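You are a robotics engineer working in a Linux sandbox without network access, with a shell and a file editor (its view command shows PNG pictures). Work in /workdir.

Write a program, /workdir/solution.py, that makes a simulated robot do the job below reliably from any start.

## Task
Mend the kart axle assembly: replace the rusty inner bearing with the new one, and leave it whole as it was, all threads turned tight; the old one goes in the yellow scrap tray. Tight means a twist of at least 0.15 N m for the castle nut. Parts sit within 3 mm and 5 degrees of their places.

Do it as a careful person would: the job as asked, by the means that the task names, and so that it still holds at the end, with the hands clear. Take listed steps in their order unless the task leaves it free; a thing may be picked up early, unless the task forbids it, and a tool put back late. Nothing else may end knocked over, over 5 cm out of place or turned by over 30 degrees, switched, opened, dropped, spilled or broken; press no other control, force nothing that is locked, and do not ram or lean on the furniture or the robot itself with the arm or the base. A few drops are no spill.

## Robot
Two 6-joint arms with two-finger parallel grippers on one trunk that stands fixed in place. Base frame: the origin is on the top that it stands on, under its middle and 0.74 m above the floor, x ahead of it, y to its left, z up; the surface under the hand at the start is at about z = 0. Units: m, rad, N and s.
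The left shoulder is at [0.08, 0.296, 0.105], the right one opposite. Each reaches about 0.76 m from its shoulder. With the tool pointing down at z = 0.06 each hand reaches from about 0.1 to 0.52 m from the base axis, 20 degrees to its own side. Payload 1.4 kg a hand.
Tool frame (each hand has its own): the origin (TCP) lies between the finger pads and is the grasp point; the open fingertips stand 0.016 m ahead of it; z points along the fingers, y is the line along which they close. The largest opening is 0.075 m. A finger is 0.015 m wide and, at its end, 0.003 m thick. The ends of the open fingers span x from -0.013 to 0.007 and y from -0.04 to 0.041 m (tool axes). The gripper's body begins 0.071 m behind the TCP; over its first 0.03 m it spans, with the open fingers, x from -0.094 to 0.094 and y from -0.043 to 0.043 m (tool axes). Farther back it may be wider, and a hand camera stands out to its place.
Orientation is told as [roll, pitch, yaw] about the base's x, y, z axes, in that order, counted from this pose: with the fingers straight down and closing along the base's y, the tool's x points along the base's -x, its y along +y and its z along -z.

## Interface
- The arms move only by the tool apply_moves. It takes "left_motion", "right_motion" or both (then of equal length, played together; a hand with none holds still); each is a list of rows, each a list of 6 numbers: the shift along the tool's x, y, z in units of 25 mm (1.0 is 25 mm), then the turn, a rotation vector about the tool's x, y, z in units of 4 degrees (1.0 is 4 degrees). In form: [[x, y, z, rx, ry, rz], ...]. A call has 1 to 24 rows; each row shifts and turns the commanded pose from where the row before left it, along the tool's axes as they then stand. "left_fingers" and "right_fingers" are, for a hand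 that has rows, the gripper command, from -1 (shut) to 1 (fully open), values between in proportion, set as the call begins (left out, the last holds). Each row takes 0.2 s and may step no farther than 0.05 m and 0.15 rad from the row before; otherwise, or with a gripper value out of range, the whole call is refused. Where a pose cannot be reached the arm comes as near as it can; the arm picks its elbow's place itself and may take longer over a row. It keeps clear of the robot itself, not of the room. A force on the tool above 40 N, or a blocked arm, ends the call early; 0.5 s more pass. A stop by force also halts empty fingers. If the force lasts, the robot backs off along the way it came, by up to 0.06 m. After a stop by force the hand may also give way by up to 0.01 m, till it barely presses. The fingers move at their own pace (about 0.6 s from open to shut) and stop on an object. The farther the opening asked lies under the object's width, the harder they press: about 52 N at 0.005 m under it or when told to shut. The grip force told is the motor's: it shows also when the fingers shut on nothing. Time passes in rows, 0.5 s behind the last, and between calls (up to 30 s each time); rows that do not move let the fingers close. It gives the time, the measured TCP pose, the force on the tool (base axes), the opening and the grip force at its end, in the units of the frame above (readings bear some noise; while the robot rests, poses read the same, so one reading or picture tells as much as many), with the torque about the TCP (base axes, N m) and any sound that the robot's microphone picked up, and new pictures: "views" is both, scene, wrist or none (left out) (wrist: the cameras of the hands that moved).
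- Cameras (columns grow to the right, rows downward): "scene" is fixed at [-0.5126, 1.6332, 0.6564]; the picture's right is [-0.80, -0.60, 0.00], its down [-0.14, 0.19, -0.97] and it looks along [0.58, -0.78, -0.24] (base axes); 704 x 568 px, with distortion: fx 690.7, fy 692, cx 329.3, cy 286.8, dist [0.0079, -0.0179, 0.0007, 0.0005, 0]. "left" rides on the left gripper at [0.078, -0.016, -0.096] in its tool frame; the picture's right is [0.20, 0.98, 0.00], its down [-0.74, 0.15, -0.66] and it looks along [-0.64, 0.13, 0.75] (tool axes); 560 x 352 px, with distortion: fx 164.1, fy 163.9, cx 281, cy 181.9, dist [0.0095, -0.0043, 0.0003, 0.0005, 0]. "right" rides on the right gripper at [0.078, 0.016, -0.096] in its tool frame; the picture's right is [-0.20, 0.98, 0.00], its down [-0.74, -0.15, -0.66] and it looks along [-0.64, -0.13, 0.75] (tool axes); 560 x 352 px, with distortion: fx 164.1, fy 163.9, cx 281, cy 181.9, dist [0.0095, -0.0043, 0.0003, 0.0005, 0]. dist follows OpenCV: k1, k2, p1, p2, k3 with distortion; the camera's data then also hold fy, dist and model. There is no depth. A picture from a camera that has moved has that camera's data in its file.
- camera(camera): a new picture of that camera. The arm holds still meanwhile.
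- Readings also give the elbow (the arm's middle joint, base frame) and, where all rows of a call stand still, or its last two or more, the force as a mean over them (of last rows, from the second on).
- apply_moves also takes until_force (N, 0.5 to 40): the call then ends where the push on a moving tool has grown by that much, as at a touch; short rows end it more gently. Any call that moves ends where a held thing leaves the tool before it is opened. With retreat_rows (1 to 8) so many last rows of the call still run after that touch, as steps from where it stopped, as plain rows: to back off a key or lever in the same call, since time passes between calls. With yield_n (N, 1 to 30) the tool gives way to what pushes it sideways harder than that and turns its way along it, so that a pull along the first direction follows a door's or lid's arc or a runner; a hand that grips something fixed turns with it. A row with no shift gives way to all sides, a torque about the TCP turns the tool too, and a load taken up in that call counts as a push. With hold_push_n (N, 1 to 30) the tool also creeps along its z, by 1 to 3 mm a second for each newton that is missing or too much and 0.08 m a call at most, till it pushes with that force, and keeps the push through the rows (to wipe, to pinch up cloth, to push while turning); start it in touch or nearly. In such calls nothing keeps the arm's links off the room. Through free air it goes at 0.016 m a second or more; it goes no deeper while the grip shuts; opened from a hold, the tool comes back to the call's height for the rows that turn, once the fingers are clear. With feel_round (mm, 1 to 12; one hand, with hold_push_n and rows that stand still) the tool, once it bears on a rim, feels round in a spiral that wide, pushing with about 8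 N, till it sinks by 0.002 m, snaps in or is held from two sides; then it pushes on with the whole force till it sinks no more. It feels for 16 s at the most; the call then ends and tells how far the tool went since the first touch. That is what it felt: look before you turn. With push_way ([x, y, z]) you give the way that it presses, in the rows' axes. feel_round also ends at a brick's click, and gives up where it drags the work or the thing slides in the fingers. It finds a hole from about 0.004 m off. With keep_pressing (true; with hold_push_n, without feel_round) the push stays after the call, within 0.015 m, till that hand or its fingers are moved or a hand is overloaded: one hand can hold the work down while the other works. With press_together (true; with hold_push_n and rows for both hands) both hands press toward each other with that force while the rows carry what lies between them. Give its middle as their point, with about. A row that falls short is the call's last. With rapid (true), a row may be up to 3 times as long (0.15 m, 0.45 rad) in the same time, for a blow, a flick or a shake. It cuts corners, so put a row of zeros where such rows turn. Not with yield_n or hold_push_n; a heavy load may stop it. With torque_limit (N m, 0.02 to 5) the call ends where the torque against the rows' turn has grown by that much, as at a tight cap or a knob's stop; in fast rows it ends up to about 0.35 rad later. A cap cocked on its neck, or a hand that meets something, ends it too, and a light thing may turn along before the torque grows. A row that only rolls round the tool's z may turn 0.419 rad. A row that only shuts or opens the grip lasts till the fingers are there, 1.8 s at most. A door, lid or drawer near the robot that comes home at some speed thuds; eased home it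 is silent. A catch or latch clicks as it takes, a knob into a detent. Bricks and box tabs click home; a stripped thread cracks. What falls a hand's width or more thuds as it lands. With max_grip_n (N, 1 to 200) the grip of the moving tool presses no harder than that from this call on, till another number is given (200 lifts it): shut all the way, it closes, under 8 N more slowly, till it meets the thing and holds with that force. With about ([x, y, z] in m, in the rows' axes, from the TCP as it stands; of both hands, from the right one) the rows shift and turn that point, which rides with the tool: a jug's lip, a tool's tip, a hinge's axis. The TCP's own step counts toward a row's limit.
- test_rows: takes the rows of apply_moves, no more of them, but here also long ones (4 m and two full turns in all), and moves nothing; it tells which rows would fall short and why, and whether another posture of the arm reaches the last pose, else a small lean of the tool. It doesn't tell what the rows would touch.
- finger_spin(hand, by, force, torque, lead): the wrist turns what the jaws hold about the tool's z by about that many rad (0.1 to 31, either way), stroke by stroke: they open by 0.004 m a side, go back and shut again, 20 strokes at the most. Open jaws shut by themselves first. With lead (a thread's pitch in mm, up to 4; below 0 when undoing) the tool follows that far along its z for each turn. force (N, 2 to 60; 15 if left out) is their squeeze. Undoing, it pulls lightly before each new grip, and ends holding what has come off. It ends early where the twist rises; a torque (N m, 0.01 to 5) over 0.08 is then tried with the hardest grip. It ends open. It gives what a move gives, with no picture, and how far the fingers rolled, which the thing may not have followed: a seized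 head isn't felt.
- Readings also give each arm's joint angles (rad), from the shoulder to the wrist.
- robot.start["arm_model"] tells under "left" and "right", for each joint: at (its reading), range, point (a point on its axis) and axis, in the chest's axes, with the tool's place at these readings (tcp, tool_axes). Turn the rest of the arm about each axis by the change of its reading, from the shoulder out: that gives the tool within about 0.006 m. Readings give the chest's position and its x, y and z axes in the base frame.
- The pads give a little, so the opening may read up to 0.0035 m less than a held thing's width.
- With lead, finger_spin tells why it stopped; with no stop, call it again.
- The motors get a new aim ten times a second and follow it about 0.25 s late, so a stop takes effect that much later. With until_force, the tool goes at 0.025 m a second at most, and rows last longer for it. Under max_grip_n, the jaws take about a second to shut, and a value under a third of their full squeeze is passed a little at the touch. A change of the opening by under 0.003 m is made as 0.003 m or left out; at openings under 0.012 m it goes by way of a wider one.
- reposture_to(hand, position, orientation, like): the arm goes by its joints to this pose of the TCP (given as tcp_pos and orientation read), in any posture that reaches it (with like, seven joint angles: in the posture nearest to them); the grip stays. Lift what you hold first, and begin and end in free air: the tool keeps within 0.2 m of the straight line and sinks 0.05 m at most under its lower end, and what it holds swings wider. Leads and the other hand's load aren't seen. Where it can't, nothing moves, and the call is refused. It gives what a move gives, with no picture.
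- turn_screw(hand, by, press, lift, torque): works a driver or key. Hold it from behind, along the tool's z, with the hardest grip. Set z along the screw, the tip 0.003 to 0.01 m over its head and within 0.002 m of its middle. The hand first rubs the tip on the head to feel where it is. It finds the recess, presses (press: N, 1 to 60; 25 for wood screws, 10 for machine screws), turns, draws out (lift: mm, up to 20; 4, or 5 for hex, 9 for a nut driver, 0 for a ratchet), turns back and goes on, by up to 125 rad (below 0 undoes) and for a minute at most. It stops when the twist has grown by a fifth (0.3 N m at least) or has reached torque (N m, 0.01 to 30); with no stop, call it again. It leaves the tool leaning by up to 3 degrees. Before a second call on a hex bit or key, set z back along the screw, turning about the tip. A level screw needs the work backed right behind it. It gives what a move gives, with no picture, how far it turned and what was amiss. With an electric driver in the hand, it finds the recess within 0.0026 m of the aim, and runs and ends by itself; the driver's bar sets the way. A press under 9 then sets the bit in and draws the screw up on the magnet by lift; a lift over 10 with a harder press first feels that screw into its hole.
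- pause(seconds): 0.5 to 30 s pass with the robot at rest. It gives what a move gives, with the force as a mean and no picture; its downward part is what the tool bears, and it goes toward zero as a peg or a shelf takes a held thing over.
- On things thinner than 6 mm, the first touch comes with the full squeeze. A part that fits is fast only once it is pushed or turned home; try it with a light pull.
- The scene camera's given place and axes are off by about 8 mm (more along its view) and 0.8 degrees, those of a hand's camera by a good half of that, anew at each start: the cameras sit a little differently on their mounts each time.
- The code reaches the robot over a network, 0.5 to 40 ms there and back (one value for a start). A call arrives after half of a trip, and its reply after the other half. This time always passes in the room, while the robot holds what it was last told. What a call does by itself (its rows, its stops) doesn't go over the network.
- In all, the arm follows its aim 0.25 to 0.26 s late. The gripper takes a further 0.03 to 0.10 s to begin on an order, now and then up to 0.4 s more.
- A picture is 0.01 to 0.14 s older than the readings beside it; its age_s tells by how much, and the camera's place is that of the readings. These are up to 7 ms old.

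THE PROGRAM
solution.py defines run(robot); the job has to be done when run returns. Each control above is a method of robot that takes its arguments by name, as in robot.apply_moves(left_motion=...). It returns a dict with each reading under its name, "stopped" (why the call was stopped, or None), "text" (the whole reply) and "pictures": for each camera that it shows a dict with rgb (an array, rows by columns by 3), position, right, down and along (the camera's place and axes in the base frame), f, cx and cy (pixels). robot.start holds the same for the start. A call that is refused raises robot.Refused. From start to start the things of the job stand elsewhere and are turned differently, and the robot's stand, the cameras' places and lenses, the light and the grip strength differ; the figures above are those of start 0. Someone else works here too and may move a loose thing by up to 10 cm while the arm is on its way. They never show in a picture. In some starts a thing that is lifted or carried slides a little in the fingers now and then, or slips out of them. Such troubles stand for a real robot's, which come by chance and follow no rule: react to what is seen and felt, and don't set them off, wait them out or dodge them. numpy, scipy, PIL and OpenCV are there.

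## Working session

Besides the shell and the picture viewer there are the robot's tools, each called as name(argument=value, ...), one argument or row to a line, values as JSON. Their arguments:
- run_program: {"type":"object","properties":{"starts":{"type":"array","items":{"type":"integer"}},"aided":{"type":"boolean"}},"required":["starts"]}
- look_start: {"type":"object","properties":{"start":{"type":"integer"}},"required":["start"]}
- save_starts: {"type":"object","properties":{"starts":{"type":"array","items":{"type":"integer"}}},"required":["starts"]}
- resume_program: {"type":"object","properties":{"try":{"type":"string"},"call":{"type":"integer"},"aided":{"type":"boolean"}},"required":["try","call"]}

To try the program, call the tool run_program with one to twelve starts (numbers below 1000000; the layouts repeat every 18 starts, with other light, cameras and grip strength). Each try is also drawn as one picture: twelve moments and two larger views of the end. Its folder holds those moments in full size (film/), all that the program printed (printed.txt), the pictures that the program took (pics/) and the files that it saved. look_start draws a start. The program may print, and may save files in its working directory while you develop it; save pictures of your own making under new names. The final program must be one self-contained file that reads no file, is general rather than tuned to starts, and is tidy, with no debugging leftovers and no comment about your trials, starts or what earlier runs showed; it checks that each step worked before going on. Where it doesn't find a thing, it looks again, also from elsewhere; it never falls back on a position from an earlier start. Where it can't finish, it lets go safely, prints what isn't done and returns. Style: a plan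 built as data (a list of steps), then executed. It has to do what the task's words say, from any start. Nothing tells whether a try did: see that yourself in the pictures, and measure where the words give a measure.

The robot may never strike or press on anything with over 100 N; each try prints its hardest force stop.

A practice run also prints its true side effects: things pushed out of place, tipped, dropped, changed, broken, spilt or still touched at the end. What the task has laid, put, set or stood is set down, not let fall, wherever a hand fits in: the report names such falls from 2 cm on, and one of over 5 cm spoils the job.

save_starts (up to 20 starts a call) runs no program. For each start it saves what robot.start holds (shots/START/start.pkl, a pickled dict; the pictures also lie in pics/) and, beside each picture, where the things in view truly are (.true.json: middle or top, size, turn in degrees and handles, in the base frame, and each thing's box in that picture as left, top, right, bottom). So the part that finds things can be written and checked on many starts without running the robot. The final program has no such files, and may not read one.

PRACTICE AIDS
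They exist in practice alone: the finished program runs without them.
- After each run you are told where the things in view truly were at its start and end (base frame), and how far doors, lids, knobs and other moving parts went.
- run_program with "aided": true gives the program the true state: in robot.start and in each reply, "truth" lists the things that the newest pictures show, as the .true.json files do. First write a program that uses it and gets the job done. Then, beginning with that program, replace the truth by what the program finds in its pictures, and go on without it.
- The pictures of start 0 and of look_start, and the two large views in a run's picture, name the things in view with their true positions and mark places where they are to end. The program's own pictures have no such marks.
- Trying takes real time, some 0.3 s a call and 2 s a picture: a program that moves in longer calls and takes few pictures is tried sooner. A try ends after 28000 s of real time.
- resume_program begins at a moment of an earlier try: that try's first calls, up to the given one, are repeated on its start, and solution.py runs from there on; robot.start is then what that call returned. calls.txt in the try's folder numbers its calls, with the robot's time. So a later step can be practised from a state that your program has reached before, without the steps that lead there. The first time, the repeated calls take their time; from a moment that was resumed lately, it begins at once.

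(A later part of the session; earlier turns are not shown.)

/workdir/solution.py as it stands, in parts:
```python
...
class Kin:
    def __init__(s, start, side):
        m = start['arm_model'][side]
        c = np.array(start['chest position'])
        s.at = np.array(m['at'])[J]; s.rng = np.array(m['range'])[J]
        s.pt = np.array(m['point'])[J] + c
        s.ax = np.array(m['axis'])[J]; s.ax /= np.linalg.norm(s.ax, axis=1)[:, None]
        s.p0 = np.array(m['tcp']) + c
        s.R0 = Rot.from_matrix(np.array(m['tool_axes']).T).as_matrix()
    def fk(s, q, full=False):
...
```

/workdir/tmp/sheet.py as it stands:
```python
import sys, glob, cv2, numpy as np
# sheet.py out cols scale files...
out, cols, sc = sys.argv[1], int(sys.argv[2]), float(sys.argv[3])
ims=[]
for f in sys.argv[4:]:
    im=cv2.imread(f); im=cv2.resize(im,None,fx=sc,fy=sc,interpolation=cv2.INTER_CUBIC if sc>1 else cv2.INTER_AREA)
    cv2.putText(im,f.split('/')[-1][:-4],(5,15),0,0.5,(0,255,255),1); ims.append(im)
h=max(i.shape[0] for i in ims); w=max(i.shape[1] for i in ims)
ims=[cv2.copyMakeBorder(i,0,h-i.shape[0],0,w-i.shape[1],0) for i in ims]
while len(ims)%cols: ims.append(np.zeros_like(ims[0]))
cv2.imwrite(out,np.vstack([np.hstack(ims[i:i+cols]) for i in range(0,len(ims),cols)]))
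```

```bash
cd /workdir; cat > dev/p1.py <<'E'
import math

import cv2
import numpy as np
from scipy.ndimage import gaussian_filter1d
from scipy.spatial.transform import Rotation

UP = np.array([0.0, 0.0, 1.0])
DOWN = np.diag([-1.0, 1.0, -1.0])
JOINTS = [0, 1, 3, 4, 5, 6]
OPEN = 0.075
TIP = 0.016


class Trouble(Exception):
    """A step cannot be done."""


# ---------------------------------------------------------------- geometry

def spin(vector):
    return cv2.Rodrigues(np.asarray(vector, float))[0]


def turn_of(matrix):
    return Rotation.from_matrix(matrix).as_rotvec()


def heading(yaw):
    return np.array([math.cos(yaw), math.sin(yaw), 0.0])


def at(xy, z):
    return np.array([xy[0], xy[1], z])


def unit(vectors):
    return vectors / (np.linalg.norm(vectors, axis=-1, keepdims=True) + 1e-12)


def aim(yaw, lean=0.0):
    """Tool axes with level jaws and the fingers leaning from straight down toward the heading yaw."""
    return spin([0, 0, yaw]) @ spin([0, -lean, 0]) @ DOWN


class Pose:
    """A rigid transform."""

    def __init__(self, p=(0, 0, 0), R=None):
        self.p = np.array(p, float)
        self.R = np.eye(3) if R is None else R

    def __mul__(self, other):
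        return Pose(self.p + self.R @ other.p, self.R @ other.R)

    def __call__(self, points):
        return self.p + np.asarray(points) @ self.R.T

    def inverse(self):
        return Pose(-self.R.T @ self.p, self.R.T)

    def shifted(self, step):
        return Pose(self.p + step, self.R)

    def nudged(self, x):
        return Pose(self.p + x[:3], spin(x[3:6]) @ self.R)

    def minus(self, other):
        return np.r_[self.p - other.p, turn_of(self.R @ other.R.T)]


class Chain:
    """Kinematics of one arm, as its motors read it."""

    def __init__(self, start, side):
        model, chest = start["arm_model"][side], np.array(start["chest position"])
        self.rest = np.array(model["at"])[JOINTS]
        self.limits = np.array(model["range"])[JOINTS]
        self.points = np.array(model["point"])[JOINTS] + chest
        self.axes = unit(np.array(model["axis"])[JOINTS])
        self.tool = Pose(model["tcp"] + chest, Rotation.from_matrix(np.transpose(model["tool_axes"])).as_matrix())

    def forward(self, q):
        """The tool's pose, and a point and the direction of each joint's axis."""
        frame, points, axes = Pose(), [], []
        for point, axis, angle in zip(self.points, self.axes, q - self.rest):
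            points.append(frame(point))
            axes.append(frame.R @ axis)
            R = spin(axis * angle)
            frame = frame * Pose(point - R @ point, R)
        return frame * self.tool, np.array(points), np.array(axes)

    def solve(self, pose):
        """Joint angles for a pose, and the room left to the nearest limit (below 0: out of reach)."""
        flat = pose.p - self.points[0]
        q = np.array([math.atan2(flat[1], flat[0]) * self.axes[0, 2], 0.3, 1.6, 1.1, 1.57, 0.0])
        for _ in range(40):
            tool, points, axes = self.forward(q)
            error = pose.minus(tool) * [1, 1, 1, 0.3, 0.3, 0.3]
            if np.abs(error).max() < 2e-5:
                room = np.minimum(q - self.limits[:, 0], self.limits[:, 1] - q)
                return q, min(room.min(), q[2] - 0.45)
            jac = np.vstack([np.cross(axes, tool.p - points).T, 0.3 * axes.T])
            step = np.linalg.solve(jac.T @ jac + 1e-5 * np.eye(6), jac.T @ error)
            q = q + step * min(1.0, 0.5 / np.abs(step).max())
        return q, -1.0


# ---------------------------------------------------------------- pictures

class View:
    """A picture with its lens and the pose of its camera."""

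    def __init__(self, picture):
        self.image = np.asarray(picture["rgb"], np.float32)
        axes = np.transpose([picture["right"], picture["down"], picture["along"]])
        self.given = Pose(picture["position"], Rotation.from_matrix(axes).as_matrix())
        self.pose = self.given
        self.K = np.array([[picture["f"], 0, picture["cx"]], [0, picture.get("fy", picture["f"]), picture["cy"]], [0, 0, 1.0]])
        self.dist = np.array(picture.get("dist", np.zeros(5)), float)
        self.blocked = np.zeros(self.image.shape[:2], np.uint8)

    def project(self, points, pose=None):
        pose = pose or self.pose
        local = (np.asarray(points) - pose.p) @ pose.R
        x, y = np.moveaxis(local[..., :2] / np.maximum(local[..., 2:], 1e-3), -1, 0)
        k1, k2, p1, p2, k3 = self.dist
        r2 = np.minimum(x * x + y * y, 5.0)
        gain = 1 + r2 * (k1 + r2 * (k2 + r2 * k3))
        u = x * gain + 2 * p1 * x * y + p2 * (r2 + 2 * x * x)
        v = y * gain + p1 * (r2 + 2 * y * y) + 2 * p2 * x * y
        return np.stack([u * self.K[0, 0] + self.K[0, 2], v * self.K[1, 1] + self.K[1, 2]], -1)

    def rays(self, pixels):
        flat = cv2.undistortPoints(np.asarray(pixels, float).reshape(-1, 1, 2), self.K, self.dist).reshape(-1, 2)
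        return unit(np.c_[flat, np.ones(len(flat))] @ self.pose.R.T)

    def on_level(self, pixels, z):
        rays = self.rays(pixels)
        return self.pose.p + rays * ((z - self.pose.p[2]) / np.minimum(rays[:, 2], -1e-3))[:, None]

    def sample(self, image, pixels):
        grid = np.asarray(pixels, np.float32)
        return cv2.remap(image, grid[..., 0], grid[..., 1], cv2.INTER_LINEAR, borderMode=cv2.BORDER_REPLICATE)

    def shows(self, pixels):
        """Which pixels lie in the picture and are not covered by the hand or its load."""
        size = np.array(self.image.shape[1::-1])
        u, v = np.moveaxis(np.clip(np.round(pixels), 0, size - 1).astype(int), -1, 0)
        return ((pixels > 3) & (pixels < size - 4)).all(-1) & (self.blocked[v, u] == 0)

    def block(self, points, pose=None, margin=3):
        """Marks the outline of a convex body as covered."""
        hull = cv2.convexHull(np.clip(self.project(points, pose), -2000, 2000).round().astype(np.int32))
        cv2.fillConvexPoly(self.blocked, hull, 1)
        cv2.polylines(self.blocked, [hull], True, 1, 2 * margin)

    def normals(self, points, tangents, pose=None):
        pixels = self.project(points, pose)
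        along = unit(self.project(points + tangents * 1e-4, pose) - pixels)
        return pixels, along[..., ::-1] * [1, -1]

    def edges(self, points, tangents, colours, reach, pose=None):
        """Seeks each model point's edge along its normal; colours weigh the change (all zero: any change)."""
        pixels, normals = self.normals(points, tangents, pose)
        steps = np.arange(-reach - 3, reach + 3.01, 0.5)
        line = pixels[:, None] + normals[:, None] * steps[:, None]
        along = normals[:, None, ::-1] * [1, -1]
        profile = sum(self.sample(self.image, line + k * along) for k in (-1, 0, 1)) / 3
        slope = 2 * gaussian_filter1d(profile, 1.4, axis=1, order=1)
        colours = np.broadcast_to(colours, (len(points), 3))
        change = np.where(colours.any(1)[:, None], (slope * colours[:, None]).sum(2), np.linalg.norm(slope, axis=2) / 1.7)
        peak = (change[:, 6:-6] * np.exp(-0.5 * (steps[6:-6] / reach) ** 2)).argmax(1) + 6
        row = np.arange(len(points))
        for _ in range(2):
            peak += (change[row, peak + 1] > change[row, peak]).astype(int) - (change[row, peak - 1] > change[row, peak])
        before, top, after = change[row, peak - 1], change[row, peak], change[row, peak + 1]
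        offset = steps[peak] + 0.25 * (before - after) / np.minimum(before - 2 * top + after, -1e-6)
        strength = top * ((top >= before) & (top >= after) & self.shows(pixels))
        return pixels + normals * np.clip(offset, -reach - 2, reach + 2)[:, None], normals, strength

    def best_shift(self, points, tangents, colours, reach, pose=None, blur=2.0):
        """The shift of the whole outline, in pixels, that lays it best on the picture's edges."""
        pixels, normals = self.normals(points, tangents, pose)
        smooth = cv2.GaussianBlur(self.image, (0, 0), blur)
        slopes = [np.pad(g * (self.blocked == 0)[..., None], ((2 * reach,) * 2, (2 * reach,) * 2, (0, 0)))
                  for g in np.gradient(smooth, axis=(1, 0))]
        score = np.zeros((2 * reach + 1,) * 2)
        for (u, v), normal, colour in zip(pixels.round().astype(int) + reach, normals, np.broadcast_to(colours, (len(points), 3))):
            du, dv = (s[max(v, 0):v + 2 * reach + 1, max(u, 0):u + 2 * reach + 1] for s in slopes)
            if min(u, v) >= 0 and du.shape[:2] == score.shape:
                score += np.clip((du * normal[0] + dv * normal[1]) @ colour, -5, 6)
        return np.array(np.unravel_index(score.argmax(), score.shape))[::-1] - reach


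def hidden(eye, points, drums, pad=0.002):
    """Which points lie behind one of the upright drums (x, y, radius, bottom, top)."""
    result = np.zeros(len(points), bool)
    sight = eye - points
    rise = np.where(np.abs(sight[:, 2]) < 1e-9, 1e-9, sight[:, 2])
    for x, y, radius, bottom, top in drums:
        a, b = (bottom - pad - points[:, 2]) / rise, (top + pad - points[:, 2]) / rise
        first, last = np.maximum(np.minimum(a, b), 0), np.minimum(np.maximum(a, b), 1)
        offset = points[:, :2] - [x, y]
        nearest = -(offset * sight[:, :2]).sum(1) / ((sight[:, :2] ** 2).sum(1) + 1e-12)
        nearest = np.clip(nearest, first, np.maximum(first, last))
        result |= (last > first) & (np.linalg.norm(offset + sight[:, :2] * nearest[:, None], axis=1) < radius + pad)
    return result


def settle(misfit, x, spread, width, rounds=4):
    """Robust least squares of pixel misfits, with a prior on x about zero (spread: its covariance)."""
    prior = np.linalg.inv(spread)
    for _ in range(rounds):
        residual = misfit(x)
        jac = np.transpose([(misfit(x + 1e-5 * step) - residual) / 1e-5 for step in np.eye(len(x))]).reshape(-1, len(x))
        weight = 1 / (1 + (residual / width) ** 2) / max(width, 0.5) ** 2
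        information, pull = jac.T @ (jac * weight[:, None]), -jac.T @ (weight * residual)
        goal = information @ x + pull
        x = np.linalg.solve(information + prior, goal)
    return x, information, goal
E
cat > dev/p2.py <<'E'


# ---------------------------------------------------------------- known shapes

PLATE_HALF, PLATE_TOP = 0.0612, 0.0046
FLANGE_RADIUS, FLANGE_BOTTOM, FLANGE_TOP = 0.0498, 0.0437, 0.0468
TO_WOOD, FROM_RED, TO_LIGHT, ANY = (1, 0, -0.5), (-1, 1.25, 0), (0.34, 0.33, 0.33), (0, 0, 0)

# A finger's corners in tool axes, y counted outward from its pad.
FINGER = np.array([[-0.0599, 0.0032, -0.045], [-0.0066, 0, 0.0144], [0.0065, 0, 0.016], [0.0065, 0.0026, 0.016],
                   [0.0065, 0.0074, -0.0107], [0.0065, 0.0206, -0.042], [0.0065, 0.003, -0.062], [0.0065, 0.026, -0.062],
                   [-0.06, 0.024, -0.062]])
FINGER_EDGES = [(0, 1, 14), (1, 2, 2), (2, 3, 1), (3, 4, 8), (4, 5, 10)]
PALM = np.array([[x, y, z] for x in (0.011, -0.07) for y in (-0.075, 0.075) for z in (-0.054, -0.1)])


def finger(sign, width):
    return (FINGER + [0, width / 2, 0]) * [1, sign, 1]


def finger_outline(width, eye):
    points, tangents = [], []
    for sign in (-1, 1):
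        corners = finger(sign, width)
        inner_face_seen = sign * eye[1] < width / 2 - 0.005
        for a, b, count in FINGER_EDGES[0 if inner_face_seen else 2:]:
            points += [corners[a] + (corners[b] - corners[a]) * u for u in np.linspace(0, 1, count + 2)[1:-1]]
            tangents += [sign * unit(corners[b] - corners[a])] * count
    return np.array(points), np.array(tangents)


def stand_outline(eye, drums, with_flange):
    """The visible outline of the base plate and, while the hub is on, of its flange."""
    points, tangents = [], []
    for side in range(4):
        out, along = heading(side * math.pi / 2), heading((side + 1) * math.pi / 2)
        z = 0.0 if eye @ out > PLATE_HALF else PLATE_TOP
        points += [(out + along * u) * PLATE_HALF + UP * z for u in np.linspace(-0.92, 0.92, 24)]
        tangents += [-along] * 24
    colours = [TO_WOOD] * len(points)
    seen = ~hidden(eye, np.array(points), drums, 0.004)
    if with_flange:
        ring = [heading(a) for a in np.linspace(0, 2 * math.pi, 60, endpoint=False)]
        rim = [out * FLANGE_RADIUS + UP * (FLANGE_BOTTOM if eye @ out > FLANGE_RADIUS else FLANGE_TOP) for out in ring]
        seen = np.r_[seen, ~hidden(eye, np.array(rim), [d for d in drums if d[2] < 0.04])]
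        points, tangents, colours = points + rim, tangents + [np.cross(out, UP) for out in ring], colours + [FROM_RED] * 60
    return np.array(points)[seen], np.array(tangents)[seen], np.array(colours)[seen]


# ---------------------------------------------------------------- calibration

class Calibration:
    """Where an arm truly is in the frame of the axle's base plate, learnt from its camera's pictures.

    The unknowns are joint offsets, the camera's seat, the arm's foot, the tool's seat, sag, and the play of the first joint.
    """

    OFFSET, SEAT, FOOT, TOOL, SAG, PLAY = slice(0, 6), slice(6, 12), slice(12, 18), slice(18, 21), slice(21, 24), 24
    SPREAD = np.r_[[0.04] * 6, [0.006] * 3, [0.007] * 3, 0.025, 0.025, 0.012, 0.008, 0.008, 0.05, [0.0015] * 3, [0.02, 0.03, 0.02], 0.0005]
    MEAN = np.r_[np.zeros(21), 0.006, 0.018, 0.0, -0.0021]
    LOOSE = np.radians([0.08, 0.05, 0.05, 0.06, 0.08, 0.1])

    def __init__(self, chain):
        self.chain = chain
        self.origin = Pose()
        self.x = self.MEAN.copy()
        self.covariance = np.diag(self.SPREAD ** 2)
        self.seat_fit = np.zeros((6, 6)), np.zeros(6)
        self.sightings = []

    def frames(self, q, play, x=None, slack=0.0):
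        """The map from the read tool pose to the true one, and the joints' true axes."""
        x = self.x if x is None else x
        read, points, _ = self.chain.forward(q)
        lever = (read.p - 0.1 * read.R[:, 2] - points[1:4])[:, :2] @ unit((points[3] - points[0])[:2])
        angles = q + x[self.OFFSET] + slack
        angles[1:4] += x[self.SAG] * (lever - [0.25, 0.25, 0.0]) / 0.25
        angles[0] += x[self.PLAY] * play
        true, points, axes = self.chain.forward(angles)
        foot = self.origin * Pose(self.chain.points[0] + x[self.FOOT][:3], spin(x[self.FOOT][3:])) * Pose(-self.chain.points[0])
        return foot * true * Pose(x[self.TOOL]) * read.inverse(), foot(points), axes @ foot.R.T

    def seat(self, given, x=None):
        """The camera's true pose in tool axes."""
        return given.nudged((self.x if x is None else x)[self.SEAT])

    def camera(self, shot, x=None):
        """The camera's pose for a picture and how it moves with each joint."""
        mapping, points, axes = self.frames(shot["q"], shot["play"], x)
        pose = mapping * shot["tool"] * self.seat(shot["seat"], x)
        return pose, np.vstack([np.cross(axes, pose.p - points).T, axes.T])

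    def linearised(self, shot):
        pose, by_joint = self.camera(shot)
        by_x = np.transpose([self.camera(shot, self.x + 1e-5 * step)[0].minus(pose) / 1e-5 for step in np.eye(len(self.x))])
        return pose, by_x, by_joint

    def expect(self, shot):
        pose, by_x, by_joint = self.linearised(shot)
        return pose, by_x @ self.covariance @ by_x.T + (by_joint * self.LOOSE ** 2) @ by_joint.T

    def learn(self, shot=None):
        """Takes in a measured camera pose; returns the joint slack that this picture alone calls for."""
        if shot:
            self.sightings.append(shot)
        slack = np.zeros(6)
        early = len(self.sightings) <= 8
        for _ in range(2 if early else 1):
            information = np.diag(self.SPREAD ** -2.0)
            goal = information @ self.MEAN
            information[self.SEAT, self.SEAT] += self.seat_fit[0]
            goal[self.SEAT] += self.seat_fit[1]
            for seen in self.sightings:
                if early or "terms" not in seen:
                    pose, by_x, by_joint = self.linearised(seen)
                    loose = (by_joint * self.LOOSE ** 2) @ by_joint.T
                    damp = np.linalg.inv(np.eye(6) + seen["information"] @ loose)
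                    pull = damp @ (seen["goal"] - seen["information"] @ (pose.minus(seen["about"]) - by_x @ self.x))
                    seen["terms"] = by_x, by_joint, damp @ seen["information"], pull
                by_x, _, weight, pull = seen["terms"]
                information += by_x.T @ weight @ by_x
                goal += by_x.T @ pull
            self.covariance = np.linalg.inv(information)
            self.x = self.covariance @ goal
        if shot:
            by_x, by_joint, weight, pull = shot["terms"]
            slack = self.LOOSE ** 2 * (by_joint.T @ (pull - weight @ by_x @ self.x))
        return slack


def without_last(information, goal, spread):
    """Drops the last unknown, the blur's widening of edges, from a fit."""
    share = information[:-1, -1] / (information[-1, -1] + spread ** -2)
    return information[:-1, :-1] - np.outer(share, information[-1, :-1]), goal[:-1] - share * goal[-1]


def fit_seat(shots):
    """Fits the camera's seat to the fingers' outline in pictures (view, given seat, opening)."""
    view, given, width = shots[0]
    spread = np.diag(np.r_[Calibration.SPREAD[Calibration.SEAT], 0.2] ** 2)
    best = None
    for depth in (-0.01, 0.0, 0.01):
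        pose = given.shifted(given.R[:, 2] * depth)
        shift = view.best_shift(*finger_outline(width, pose.p), np.array(TO_LIGHT), 24, pose)
        x = np.r_[pose.p - given.p - given.R[:, :2] @ shift * 0.115 / view.K[0, 0], np.zeros(4)]
        for reach in (6, 4, 3, 2, 2):
            found = []
            for picture, seat, opening in shots:
                points, tangents = finger_outline(opening, seat.p + x[:3])
                pixels, normals, strength = picture.edges(points, tangents, TO_LIGHT, reach, seat.nudged(x))
                found.append((picture, seat, points[strength > 4], pixels[strength > 4], normals[strength > 4], len(points)))

            def misfit(x):
                return np.concatenate([((v.project(p, s.nudged(x)) - m) * n).sum(1) + 0.25 + x[6] for v, s, p, m, n, _ in found])

            x, information, goal = settle(misfit, x, spread, 0.2 * reach)
        share = (np.abs(misfit(x)) < 0.6).sum() / sum(f[-1] for f in found)
        if best is None or share > best[0]:
            best = share, without_last(information, goal, 0.2)
    return best


def fit_stand(view, expected, spread, drums, with_flange):
    """Fits the camera's pose to the base plate; gives the share of the outline that was found, its length and the fit."""
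    x = np.zeros(7)
    jac = np.transpose([(view.project(UP * 0.02, expected.nudged(1e-5 * s)) - view.project(UP * 0.02, expected)) / 1e-5 for s in np.eye(6)])
    doubt = math.sqrt(np.trace(jac @ spread @ jac.T))
    if doubt > 2:
        shift = view.best_shift(*stand_outline(expected.p, drums, with_flange), int(min(50, 6 + 3 * doubt)), expected)
        x[:6] = spread @ jac.T @ np.linalg.solve(jac @ spread @ jac.T, shift)
    prior = np.diag(np.r_[np.full(3, 0.0005), np.full(3, 0.001), 0.15] ** 2)
    prior[:6, :6] += spread
    for reach in (8, 5, 3, 2, 2) if doubt > 2 else (4, 2, 2):
        pose = expected.nudged(x)
        points, tangents, colours = stand_outline(pose.p, drums, with_flange)
        count = view.shows(view.project(points, pose)).sum() if len(points) else 0
        if count < 20:
            return 0.0, 0, None
        pixels, normals, strength = view.edges(points, tangents, colours, reach, pose)
        points, pixels, normals = (a[strength > 3.5] for a in (points, pixels, normals))

        def misfit(x):
            return ((view.project(points, expected.nudged(x)) - pixels) * normals).sum(1) + 0.25 + x[6]

        x, information, goal = settle(misfit, x, prior, 0.18 * reach)
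    return (np.abs(misfit(x)) < 0.6).sum() / count, count, without_last(information, goal, 0.15)
E
cat > dev/p3.py <<'E'


# ---------------------------------------------------------------- one hand

class Hand:
    """Moves one arm to true poses in the frame of the base plate."""

    def __init__(self, robot, side):
        self.robot, self.side, self.reply = robot, side, robot.start
        self.chain = Chain(robot.start, side)
        self.calibration = Calibration(self.chain)
        self.q = np.array(self.reading("joint angles"))[JOINTS]
        self.play, self.slack = 0.0, np.zeros(6)
        self.command = self.read_pose()
        self.given_seat = self.command.inverse() * View(robot.start["pictures"][side]).given
        self.load = None

    def reading(self, name):
        return self.reply[f"{self.side}_{name}"]

    @property
    def width(self):
        return self.reading("gripper_width")

    def read_pose(self):
        return Pose(self.reading("tcp_pos"), Rotation.from_euler("xyz", self.reading("orientation")).as_matrix() @ DOWN)

    def pose(self):
        return self.calibration.frames(self.q, self.play, slack=self.slack)[0] * self.read_pose()

    def foot(self):
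        return self.calibration.frames(self.q, 0.0)[1][0]

    def as_read(self, pose):
        """What the motors read when the tool truly is at a pose, and the room that the joints then have."""
        q = self.q
        for _ in range(3):
            read = self.calibration.frames(q, self.play, slack=self.slack)[0].inverse() * pose
            q, room = self.chain.solve(read)
            if room == -1.0:
                break
        return read, room

    def reaches(self, pose, room=0.02):
        return self.as_read(pose)[1] >= room

    def call(self, control, **arguments):
        self.reply = getattr(self.robot, control)(**arguments)
        q = np.array(self.reading("joint angles"))[JOINTS]
        self.play = float(np.clip(self.play + (q[0] - self.q[0]) / 0.002, -1, 1))
        self.slack = self.slack * math.exp(-np.abs(q - self.q).max() / 0.3)
        self.q = q
        return self.reply

    def rows_to(self, goal, step):
        turn = turn_of(self.command.R.T @ goal.R)
        count = max(1, math.ceil(np.linalg.norm(goal.p - self.command.p) / step), math.ceil(np.linalg.norm(turn) / (5 * step)))
        shift = (goal.p - self.command.p) / count
        rows = [np.r_[shift @ self.command.R @ spin(turn * i / count) / 0.025, turn / count / math.radians(4)].tolist() for i in range(count)]
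        self.command = goal
        return rows

    def play_rows(self, rows, opening=None, **options):
        """Runs rows; tells whether they ran to their end."""
        if opening is not None:
            options[f"{self.side}_fingers"] = float(np.clip(2 * opening / OPEN - 1, -1, 1))
        for first in range(0, len(rows), 24):
            if self.call("apply_moves", **{f"{self.side}_motion": rows[first:first + 24]}, **options)["stopped"]:
                self.command = self.read_pose()
                return False
        return True

    def move(self, *poses, step=0.025, **options):
        return self.play_rows([row for pose in poses for row in self.rows_to(self.as_read(pose)[0], step)], **options)

    def trim(self, pose, tolerance=0.0005, tries=5):
        """Works off what the joints' friction leaves between the tool and a pose."""
        for _ in range(tries):
            error = pose.minus(self.pose())
            if np.linalg.norm(error[:3]) < tolerance and np.linalg.norm(error[3:]) < 15 * tolerance:
                break
            self.play_rows(self.rows_to(self.command.nudged(0.8 * error), 0.01))
        return np.linalg.norm(pose.p - self.pose().p)

    def set_fingers(self, opening, force=200):
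        self.play_rows([[0.0] * 6], opening=opening, max_grip_n=force)

    def picture(self):
        """A picture with the camera's expected pose and the hand masked out."""
        view = View(self.call("camera", camera=self.side)["pictures"][self.side])
        view.shot = {"q": self.q, "play": self.play, "seat": self.given_seat, "tool": view.given * self.given_seat.inverse()}
        view.seat = self.calibration.seat(self.given_seat)
        view.pose = self.calibration.frames(self.q, self.play, slack=self.slack)[0] * view.shot["tool"] * view.seat
        for body in (finger(-1, self.width), finger(1, self.width), PALM):
            view.block(body, view.seat)
        return view

    def learn_seat(self):
        shots = []
        for opening in (OPEN, 0.025, 0.05):
            self.set_fingers(opening)
            view = self.picture()
            view.blocked[:] = 0
            shots.append((view, self.given_seat, self.width))
        share, fit = fit_seat(shots)
        if share > 0.5:
            self.calibration.seat_fit = fit
            self.calibration.learn()
        return share

    def sight(self, view, drums, with_flange):
        """Corrects the calibration and the view's pose by the base plate, if that is seen."""
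        expected, spread = self.calibration.expect(view.shot)
        share, count, fit = fit_stand(view, expected, spread, drums, with_flange)
        if share > 0.6:
            self.slack = self.calibration.learn(dict(view.shot, about=expected, information=fit[0], goal=fit[1]))
            view.seat = self.calibration.seat(self.given_seat)
            view.pose = self.calibration.frames(self.q, self.play, slack=self.slack)[0] * view.shot["tool"] * view.seat
        return share, count
E
cat > dev/dbg.py <<'E'


import pickle
np.set_printoptions(suppress=True, linewidth=200)
def mm(v): return np.round(np.asarray(v)*1000,1)
def dg(v): return np.round(np.degrees(v),2)
def truth(reply, name):
    t=[t for t in reply.get('truth',[]) if t['name']==name and 'centre' in t]
    return t[0] if t else None
def draw(view, name, *sets, S=3, centre=None, size=(200,200)):
    im=cv2.resize(view.image[:,:,::-1].astype(np.uint8),None,fx=S,fy=S,interpolation=cv2.INTER_CUBIC)
    for P,col in zip(sets,[(0,255,0),(255,0,255),(255,255,0)]):
        if len(P):
            for p in view.project(P): cv2.circle(im,tuple(((np.clip(p,-999,999)+.5)*S).astype(int)),1,col,-1)
    if centre is not None:
        u,v=np.clip(view.project(centre),[size[0]/2,size[1]/2],[560-size[0]/2,352-size[1]/2]).astype(int)
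        im=im[(v-size[1]//2)*S:(v+size[1]//2)*S,(u-size[0]//2)*S:(u+size[0]//2)*S]
    if name: cv2.imwrite(name,im)
    return im
E
cat > dev/e4.py <<'E'
def run(robot):
    H=np.array(truth(robot.start,'kart hub')['centre']); H[2]=0
    h=Hand(robot,'right'); h.calibration.origin=Pose(-H)
    f=h.foot(); az=math.atan2(-f[1],-f[0]); u=heading(az); v=heading(az+math.pi/2)
    h.move(Pose(h.pose().p+[-0.08,0,0.07],aim(0,0.3)), Pose(-0.06*u+UP*0.19,aim(az,0.25)))
    print('seat',h.learn_seat(),mm(h.calibration.x[6:9])); h.set_fingers(OPEN)
    drums=[(0,0,0.027,0.045,0.136),(0,0,0.05,0.0437,0.047)]
    for du,dv,z,dy,t in [(-0.06,0,0.19,0,0.25),(0.01,0,0.19,0,0.3),(-0.02,0.08,0.17,-0.6,0.15),(-0.02,-0.08,0.17,0.7,0.15),(-0.09,-0.09,0.06,0,0.3),(-0.09,0.09,0.06,0,0.3),(-0.09,0,0.12,0,0.0),(0,0,0.17,0,0.35)]:
        g=Pose(du*u+dv*v+UP*z,aim(az+dy,t))
        if z<0.1: h.move(Pose(at(h.pose().p,0.17),g.R), Pose(at(g.p,0.17),g.R), g)
        else: h.move(Pose(at(h.pose().p,0.18),aim(az,0.3)), g)
        w=h.picture(); p0=w.pose; t0=h.pose()
        print(h.sight(w,drums,True),'moved cam',mm(w.pose.minus(p0)[:3]),dg(w.pose.minus(p0)[3:]),'tcp',mm(h.pose().p-t0.p),'slack',dg(h.slack),h.reply['stopped'])
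    x=h.calibration.x; sd=np.sqrt(np.diag(h.calibration.covariance))
    for y in (x,sd): print(dg(y[:6]),mm(y[6:9]),dg(y[9:12]),mm(y[12:15]),dg(y[15:18]),mm(y[18:21]),dg(y[21:]))
    # cap
    g=Pose(UP*0.118,aim(az,0.35))
    h.move(g.shifted(UP*0.03)); print('trim',mm(h.trim(g.shifted(UP*0.03))))
    h.move(g,step=0.01); print('trim',mm(h.trim(g)))
    w=h.picture(); print(h.sight(w,drums,True), mm(h.pose().p))
    h.set_fingers(0); print(h.reply['text'][-700:]); h.picture()
    for i in range(8):
        h.move(g.shifted(UP*[2,4,6,9,12,20,40,70][i]/1000),step=0.005); print(mm(h.pose().p),h.reading('force'),h.width,h.reply['stopped'])
    h.picture(); print(h.reply['truth'])
    p=Pose(-0.12*v-0.03*u+UP*0.19,g.R); h.move(p)
    h.move(Pose(at(p.p,0.045),g.R)); h.move(Pose(at(p.p,0.02),g.R),step=0.004,until_force=6); print(mm(h.pose().p),h.reading('force'),h.reply['stopped'])
    h.set_fingers(OPEN); h.picture(); print(truth(h.reply,'dust cap'),H)
    h.move(p,Pose(-0.01*u+UP*0.16,g.R)); w=h.picture(); print(h.sight(w,drums,True)); print(h.reply['truth'])
    h.move(Pose(-0.04*u+UP*0.1,g.R)); w=h.picture()
    h.move(Pose(-0.01*u+UP*0.16,g.R),Pose(0.04*u+UP*0.16,g.R)); w=h.picture()
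    pickle.dump({k:v for k,v in h.__dict__.items() if k not in('robot','chain','calibration','command','given_seat')},open('h.pkl','wb'))
E
cat dev/p1.py dev/p2.py dev/p3.py dev/dbg.py dev/e4.py > solution.py; python3 -c "import solution"
```

```text
(no output)
```

run_program(
  starts=[1],
  aided=true,
)

```text
start 1: the program crashed; ended at 4 s after 3 calls; force stops 0; side effects: none; picture: runs/006_start1/film.png
truly, at the start (base frame, m): new bearing middle [0.124, -0.026, 0.006], turned 114.0 degrees; kart hub middle [0.265, -0.07, 0.066], turned -90.0 degrees; dust cap middle [0.265, -0.07, 0.11], turned -90.0 degrees; yellow scrap tray top [0.37, 0.15, 0.004], turned -90.0 degrees; yellow scrap tray middle [0.37, 0.15, 0.014], turned -90.0 degrees; new spark plug middle [0.288, 0.565, 0.049], turned 180.0 degrees; reed block middle [0.222, 0.565, 0.027], turned 180.0 degrees; carton leaflet middle [0.49, -0.571, 0.133], turned 0.0 degrees; parts block middle [0.21, 0.565, 0.013], turned 180.0 degrees; motor leaflet middle [0.59, 0.391, 0.133], turned 180.0 degrees; small carburetor middle [0.135, 0.565, 0.064], turned 180.0 degrees; kart axle leaflet middle [0.601, -0.028, 0.133], turned -79.0 degrees; filter dish middle [0.3, 0.665, 0.006], turned 180.0 degrees; pleated filter middle [0.21, 0.665, 0.014], turned 180.0 degrees; filter cover middle [0.12, 0.655, 0.005], turned 180.0 degrees
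truly, at the end (base frame, m): new bearing middle [0.124, -0.026, 0.006], turned 114.0 degrees; kart hub middle [0.265, -0.07, 0.066], turned -90.0 degrees; dust cap middle [0.265, -0.07, 0.11], turned -90.0 degrees; yellow scrap tray top [0.37, 0.15, 0.004], turned -90.0 degrees; yellow scrap tray middle [0.37, 0.15, 0.014], turned -90.0 degrees; new spark plug middle [0.288, 0.565, 0.049], turned 180.0 degrees; reed block middle [0.222, 0.565, 0.027], turned 180.0 degrees; parts block middle [0.21, 0.565, 0.013], turned 180.0 degrees; motor leaflet middle [0.59, 0.391, 0.133], turned 180.0 degrees; small carburetor middle [0.135, 0.565, 0.064], turned 180.0 degrees; filter dish middle [0.3, 0.665, 0.006], turned 180.0 degrees; kart axle leaflet middle [0.601, -0.028, 0.133], turned -79.0 degrees; pleated filter middle [0.21, 0.665, 0.014], turned 180.0 degrees; filter cover middle [0.12, 0.655, 0.005], turned 180.0 degrees
Traceback (most recent call last):
  File "solution.py", line 551, in run
    print('seat',h.learn_seat(),mm(h.calibration.x[6:9])); h.set_fingers(OPEN)
                 ~~~~~~~~~~~~^^
  File "solution.py", line 509, in learn_seat
    view = self.picture()
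  File "solution.py", line 497, in picture
    view = View(self.call("camera", camera=self.side)["pictures"][self.side])
                ~~~~~~~~~^^^^^^^^^^^^^^^^^^^^^^^^^^^^
  File "solution.py", line 456, in call
    q = np.array(self.reading("joint angles"))[JOINTS]
                 ~~~~~~~~~~~~^^^^^^^^^^^^^^^^
  File "solution.py", line 426, in reading
    return self.reply[f"{self.side}_{name}"]
           ~~~~~~~~~~^^^^^^^^^^^^^^^^^^^^^^^
KeyError: 'right_joint angles'
```

```bash
cd /workdir; python3 - <<'E'
s=open('dev/p3.py').read()
s=s.replace("self.reply = getattr(self.robot, control)(**arguments)","self.reply = {**self.reply, **getattr(self.robot, control)(**arguments)}")
open('dev/p3.py','w').write(s)
E
cat dev/p1.py dev/p2.py dev/p3.py dev/dbg.py dev/e4.py > solution.py
```

```text
(no output)
```

run_program(
  starts=[1],
  aided=true,
)

```text
start 1: the program ran to its end; ended at 57 s after 56 calls; force stops 0; side effects: none; picture: runs/007_start1/film.png
truly, at the start (base frame, m): new bearing middle [0.124, -0.026, 0.006], turned 114.0 degrees; kart hub middle [0.265, -0.07, 0.066], turned -90.0 degrees; dust cap middle [0.265, -0.07, 0.11], turned -90.0 degrees; yellow scrap tray top [0.37, 0.15, 0.004], turned -90.0 degrees; yellow scrap tray middle [0.37, 0.15, 0.014], turned -90.0 degrees; new spark plug middle [0.288, 0.565, 0.049], turned 180.0 degrees; reed block middle [0.222, 0.565, 0.027], turned 180.0 degrees; carton leaflet middle [0.49, -0.571, 0.133], turned 0.0 degrees; parts block middle [0.21, 0.565, 0.013], turned 180.0 degrees; motor leaflet middle [0.59, 0.391, 0.133], turned 180.0 degrees; small carburetor middle [0.135, 0.565, 0.064], turned 180.0 degrees; kart axle leaflet middle [0.601, -0.028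, 0.133], turned -79.0 degrees; filter dish middle [0.3, 0.665, 0.006], turned 180.0 degrees; pleated filter middle [0.21, 0.665, 0.014], turned 180.0 degrees; filter cover middle [0.12, 0.655, 0.005], turned 180.0 degrees
truly, at the end (base frame, m): new bearing middle [0.124, -0.026, 0.006], turned 114.0 degrees; kart hub middle [0.264, -0.071, 0.066], turned -90.0 degrees; flanged outer bearing middle [0.265, -0.07, 0.093], turned -90.0 degrees; axle collar middle [0.265, -0.07, 0.106], turned -89.0 degrees; castle nut middle [0.265, -0.07, 0.118], turned -90.0 degrees; dust cap middle [0.334, -0.174, 0.025], turned -90.0 degrees; yellow scrap tray top [0.37, 0.15, 0.004], turned -90.0 degrees; yellow scrap tray middle [0.37, 0.15, 0.014], turned -90.0 degrees; new spark plug middle [0.288, 0.565, 0.049], turned 180.0 degrees; reed block middle [0.222, 0.565, 0.027], turned 180.0 degrees; parts block middle [0.21, 0.565, 0.013], turned 180.0 degrees; motor leaflet middle [0.59, 0.391, 0.133], turned 180.0 degrees; kart axle leaflet middle [0.601, -0.028, 0.133], turned -79.0 degrees; small carburetor middle [0.135, 0.565, 0.064], turned 180.0 degrees; filter dish middle [0.3, 0.665, 0.006], turned 180.0 degrees; pleated filter middle [0.21, 0.665, 0.014], turned 180.0 degrees
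e row's line, as far along as the tool got
{'name': 'dust cap', 'centre': [0.334, -0.174, 0.025], 'size': [0.052, 0.052, 0.05], 'yaw': -90.0, 'tilt': 0, 'foot_top_z': [0.0, 0.051]} [ 0.265 -0.07   0.   ]
(np.float64(0.927710843373494), np.int64(83))
[{'name': 'new bearing', 'centre': [0.124, -0.026, 0.006], 'size': [0.042, 0.042, 0.012], 'yaw': 114.0, 'tilt': 0, 'foot_top_z': [0.0, 0.012]}, {'name': 'kart hub', 'centre': [0.264, -0.071, 0.066], 'size': [0.1, 0.095, 0.055], 'yaw': -90.0, 'tilt': 0, 'foot_top_z': [0.038, 0.093]}, {'name': 'flanged outer bearing', 'centre': [0.265, -0.07, 0.093], 'size': [0.04, 0.04, 0.016], 'yaw': -90.0, 'tilt': 0, 'foot_top_z': [0.085, 0.101]}, {'name': 'axle collar', 'centre': [0.265, -0.07, 0.106], 'size': [0.026, 0.025, 0.009], 'yaw': -89.0, 'tilt': 0, 'foot_top_z': [0.101, 0.11]}, {'name': 'castle nut', 'centre': [0.265, -0.07, 0.118], 'size': [0.024, 0.028, 0.015], 'yaw': -90.0, 'tilt': 0, 'foot_top_z': [0.111, 0.126]}, {'name': 'dust cap', 'centre': [0.334, -0.174, 0.025], 'size': [0.052, 0.052, 0.05], 'yaw': -90.0, 'tilt': 0, 'foot_top_z': [0.0, 0.051]}, {'name': 'yellow scrap tray', 'top': [0.37, 0.15, 0.004], 'size': [0.11, 0.09], 'yaw': -90.0}, {'name': 'yellow scrap tray', 'centre': [0.37, 0.15, 0.014], 'size': [0.12, 0.1, 0.028], 'yaw': -90.0, 'tilt': 0, 'foot_top_z': [0.0, 0.028]}, {'name': 'new spark plug', 'centre': [0.288, 0.565, 0.049], 'size': [0.018, 0.016, 0.066], 'yaw': 180.0, 'tilt': 0, 'foot_top_z': [0.016, 0.082]}, {'name': 'reed block', 'centre': [0.222, 0.565, 0.027], 'size': [0.042, 0.036, 0.041], 'yaw': 180.0, 'tilt': 0, 'foot_top_z': [0.006, 0.047]}, {'name': 'parts block', 'centre': [0.21, 0.565, 0.013], 'size': [0.21, 0.06, 0.026], 'yaw': 180.0, 'tilt': 0, 'foot_top_z': [0.0, 0.026]}, {'name': 'motor leaflet',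 'centre': [0.59, 0.391, 0.133], 'size': [0.42, 0.193, 0.265], 'yaw': 180.0, 'tilt': 0, 'foot_top_z': [0.0, 0.265]}, {'name': 'small carburetor', 'centre': [0.135, 0.565, 0.064], 'size': [0.071, 0.03, 0.095], 'yaw': 180.0, 'tilt': 0, 'foot_top_z': [0.016, 0.111]}, {'name': 'kart axle leaflet', 'centre': [0.601, -0.028, 0.133], 'size': [0.42, 0.193, 0.265], 'yaw': -79.0, 'tilt': 0, 'foot_top_z': [0.0, 0.265]}, {'name': 'filter dish', 'centre': [0.3, 0.665, 0.006], 'size': [0.056, 0.056, 0.011], 'yaw': 180.0, 'tilt': 0, 'foot_top_z': [0.0, 0.011]}, {'name': 'pleated filter', 'centre': [0.21, 0.665, 0.014], 'size': [0.047, 0.045, 0.028], 'yaw': 180.0, 'tilt': 0, 'foot_top_z': [0.0, 0.028]}]
```

```bash
cd /workdir; d=$(ls -d runs/* | tail -1); echo $d; cut -c1-900 $d/printed.txt | head -c 3500; python3 tmp/sheet.py tmp/s.png 3 1 $(ls $d/pics/*right.png | tail -6)
```

```text
runs/007_start1
seat 0.9278350515463918 [-6.6  2.6 13.4]
(np.float64(0.9711538461538461), np.int64(104)) moved cam [  2.8 -13.7  -1.8] [-1.97  3.6  -1.23] tcp [ -0.2 -17.5  -8.2] slack [-0.  0.  0.  0. -0.  0.] None
(np.float64(0.9264705882352942), np.int64(68)) moved cam [-2.6 -0.1  1.2] [ 0.07 -0.13 -0.07] tcp [-2.4 -0.1  1.5] slack [ 0.   -0.    0.01  0.02  0.01  0.  ] None
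(np.float64(0.9333333333333333), np.int64(105)) moved cam [ 2.7 -0.8  1.2] [-0.39  0.13  0.09] tcp [ 2.5 -1.2  1. ] slack [ 0.    0.01  0.01  0.03  0.01 -0.04] None
(np.float64(0.9801980198019802), np.int64(101)) moved cam [1.1 1.3 1.2] [-0.1  -0.17 -0.23] tcp [1.7 1.1 1.1] slack [-0.04 -0.01 -0.02 -0.02  0.03  0.05] None
(np.float64(0.776595744680851), np.int64(94)) moved cam [2.3 0.8 2.1] [ 0.14  0.23 -0.02] tcp [2.1 0.9 2. ] slack [ 0.02 -0.01 -0.01  0.02 -0.06  0.05] None
(np.float64(0.8469387755102041), np.int64(98)) moved cam [ 0.9 -1.6 -1.1] [-0.44  0.06  0.24] tcp [ 0.6 -1.7 -1.7] slack [ 0.05  0.02  0.02  0.02 -0.01 -0.1 ] None
(np.float64(0.9222222222222223), np.int64(90)) moved cam [ 0.1 -0.1 -0.4] [-0.02  0.    0.06] tcp [ 0.1 -0.1 -0.4] slack [ 0.01  0.01  0.01 -0.    0.01 -0.04] None
(np.float64(0.8888888888888888), np.int64(81)) moved cam [-0.7 -0.1 -0.4] [ 0.04  0.05 -0.05] tcp [-0.7 -0.1 -0.5] slack [ 0.02  0.01  0.03  0.02 -0.03  0.05] None
[ 0.07 -0.42  0.13  4.94 -1.42  1.79] [-6.6  2.6 13.4] [ 0.22 -0.05 -0.2 ] [ 20.9  -4.2 -10.3] [ 0.04 -0.78  0.11] [ 0.7 -0.1 -0.6] [ 0.28  0.75  0.7  -0.12]
[1.79 0.36 0.33 0.28 0.18 0.24] [0.2 0.2 0.3] [0.08 0.12 0.1 ] [1.4 1.3 1.8] [0.25 0.22 1.8 ] [0.8 0.7 1.4] [0.36 0.73 0.8  0.02]
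trim 0.4
trim 0.1
(np.float64(0.8333333333333334), np.int64(84)) [  0.1  -0.3 117.5]
gripper_width: 0.075
left_gripper_force: 0.0
left_joint angles: [0.009, 0.073, 0.0, 1.768, 1.309, 1.564, 0.01]
left_elbow: [0.0991, 0.2999, 0.3682]
right_tcp_pos: [0.2641, -0.0514, 0.1292]
right_orientation: [-0.025, -0.424, 0.869]
right_force: [-1.2, -1.4, 0.6]
right_mean force: [-0.69, -2.13, -0.77]
right_ft_torque: [0.12, -0.07, 0.01]
right_gripper_width: 0.0498
right_gripper_force: 56.2
right_joint angles: [0.899, -0.035, 0.0, 1.855, 0.897, 1.607, 0.026]
right_elbow: [0.067, -0.2911, 0.3689]
right joints allow a turn about the tool's z of: [2.094, -2.094]
chest position: [-0.0, -0.0002, 0.1049]
chest axes: [[1.0, 0.0, 0.0], [0.0, 1.0, 0.0], [0.0, 0.0, 1.0]]
head pan, tilt: [0.347, 1.138]
[  0.4   0.1 118. ] [0.5, -0.5, 0.4] 0.0498 None
[  0.2   0.1 118.1] [-0.4, -0.7, -0.1] 0.0498 None
[  0.1   0.1 118.1] [-1.2, -1.5, 0.1] 0.0498 None
[  0.2  -0.2 118.4] [-1.2, -3.0, -1.7] 0.0498 None
[ -0.1  -0.4 120.4] [-1.8, -2.4, -0.1] 0.0498 None
[ -0.7   0.4 132.7] [-0.7, -1.4, -2.1] 0.0498 None
[ -0.7  -0.  153.7] [-1.4, -1.6, -2.2] 0.0498 None
[ -1.1  -0.7 185.7] [-1.0, -1.5, -2.8] 0.0498 None
[{'name': 'new bearing', 'centre': [0.124, -0.026, 0.006], 'size': [0.042, 0.042, 0.012], 'yaw': 114.0, 'tilt': 0, 'foot_top_z': [0.0, 0.012]}, {'name': 'kart hub', 'centre': [0.264, -0.071, 0.066], 'size': [0.1, 0.095, 0.055], 'yaw': -90.0, 'tilt': 0, 'foot_top_z': [0.038, 0.093]}, {'name': 'flanged outer bearing', 'centre': [0.265, -0.07, 0.093], 'size': [0.04, 0.04, 0.016], 'yaw': -90.0, 'tilt': 0, 'foot_top_z': [0.085, 0.101]}, {'name': 'axle collar', 'centre': [0.265, -0.07, 0.106], 'size': [0.026, 0.025, 0.009], 'yaw': -89.0, 'tilt': 0, 'foot_top_z': [0.101, 0.11]}, {'name': 'castle nut', 'centre':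 [0.265, -0.07, 0.118], 'size': [0.024, 0.028, 0.015], 'yaw': -90.0, 'til
```

View /workdir/tmp/s.png

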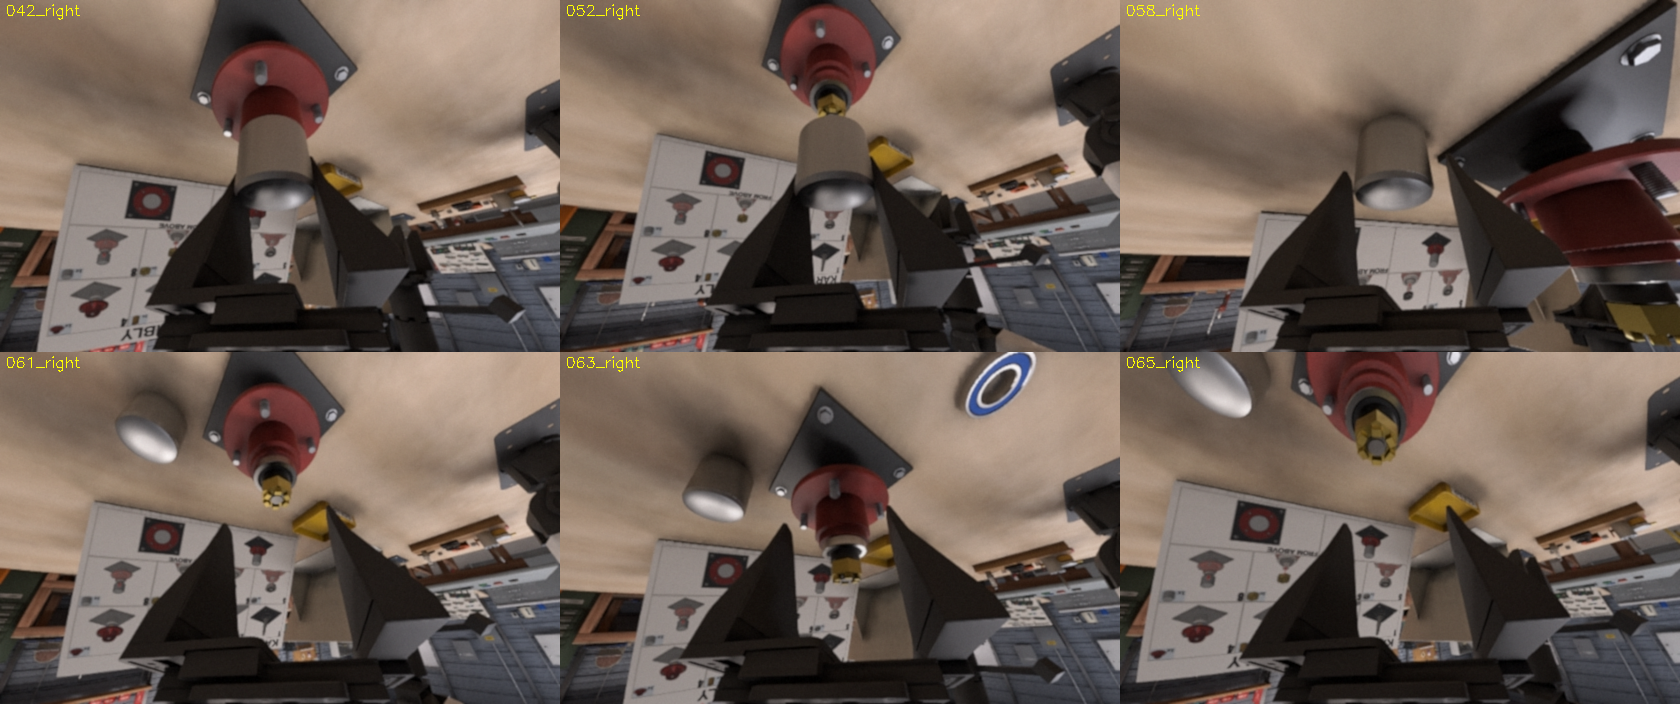

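```bash
cd /workdir; d=runs/007_start1; grep -v "^\[{" $d/printed.txt | tail -3 | cut -c1-700; cat $d/calls.txt | tail -22 | cut -c1-150; cat > tmp/crop.py <<'E'
import sys, cv2, numpy as np
# crop.py out cols S w h file:u:v ...
out,cols,S,w,h=sys.argv[1],int(sys.argv[2]),int(sys.argv[3]),int(sys.argv[4]),int(sys.argv[5])
ims=[]
for a in sys.argv[6:]:
    f,u,v=a.split(':'); im=cv2.copyMakeBorder(cv2.imread(f),200,200,200,200,0); u=int(u)+200; v=int(v)+200
    im=cv2.resize((255*(im[v-h//2:v+h//2,u-w//2:u+w//2]/255)**0.75).astype(np.uint8),None,fx=S,fy=S,interpolation=cv2.INTER_CUBIC)
    cv2.putText(im,f.split('/')[-1][:-4],(5,15),0,0.5,(0,255,255),1); ims.append(im)
while len(ims)%cols: ims.append(np.zeros_like(ims[0]))
cv2.imwrite(out,np.vstack([np.hstack(ims[i:i+cols]) for i in range(0,len(ims),cols)]))
E
python3 tmp/crop.py tmp/s.png 3 5 110 110 $d/pics/061_right.png:275:110 $d/pics/063_right.png:282:185 $d/pics/065_right.png:255:65
```

```text
[  70.3 -102.4   33.5] [0.5, 0.3, 0.9] stopped in row 7 (right hand): the force on the tool changed by as much as was asked; the commanded pose now lies on the row's line, as far along as the tool got
{'name': 'dust cap', 'centre': [0.334, -0.174, 0.025], 'size': [0.052, 0.052, 0.05], 'yaw': -90.0, 'tilt': 0, 'foot_top_z': [0.0, 0.051]} [ 0.265 -0.07   0.   ]
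(np.float64(0.927710843373494), np.int64(83))
35 36.7 s apply_moves
36 36.7 s camera
37 37.4 s apply_moves
38 38.3 s apply_moves
39 39.0 s apply_moves
40 39.7 s apply_moves
41 40.4 s apply_moves
42 41.4 s apply_moves
43 42.7 s apply_moves
44 44.4 s apply_moves
45 44.4 s camera
46 46.2 s apply_moves
47 47.9 s apply_moves
48 49.8 s apply_moves
49 50.8 s apply_moves
50 50.8 s camera
51 53.9 s apply_moves
52 53.9 s camera
53 55.1 s apply_moves
54 55.1 s camera
55 56.7 s apply_moves
56 56.7 s camera
```

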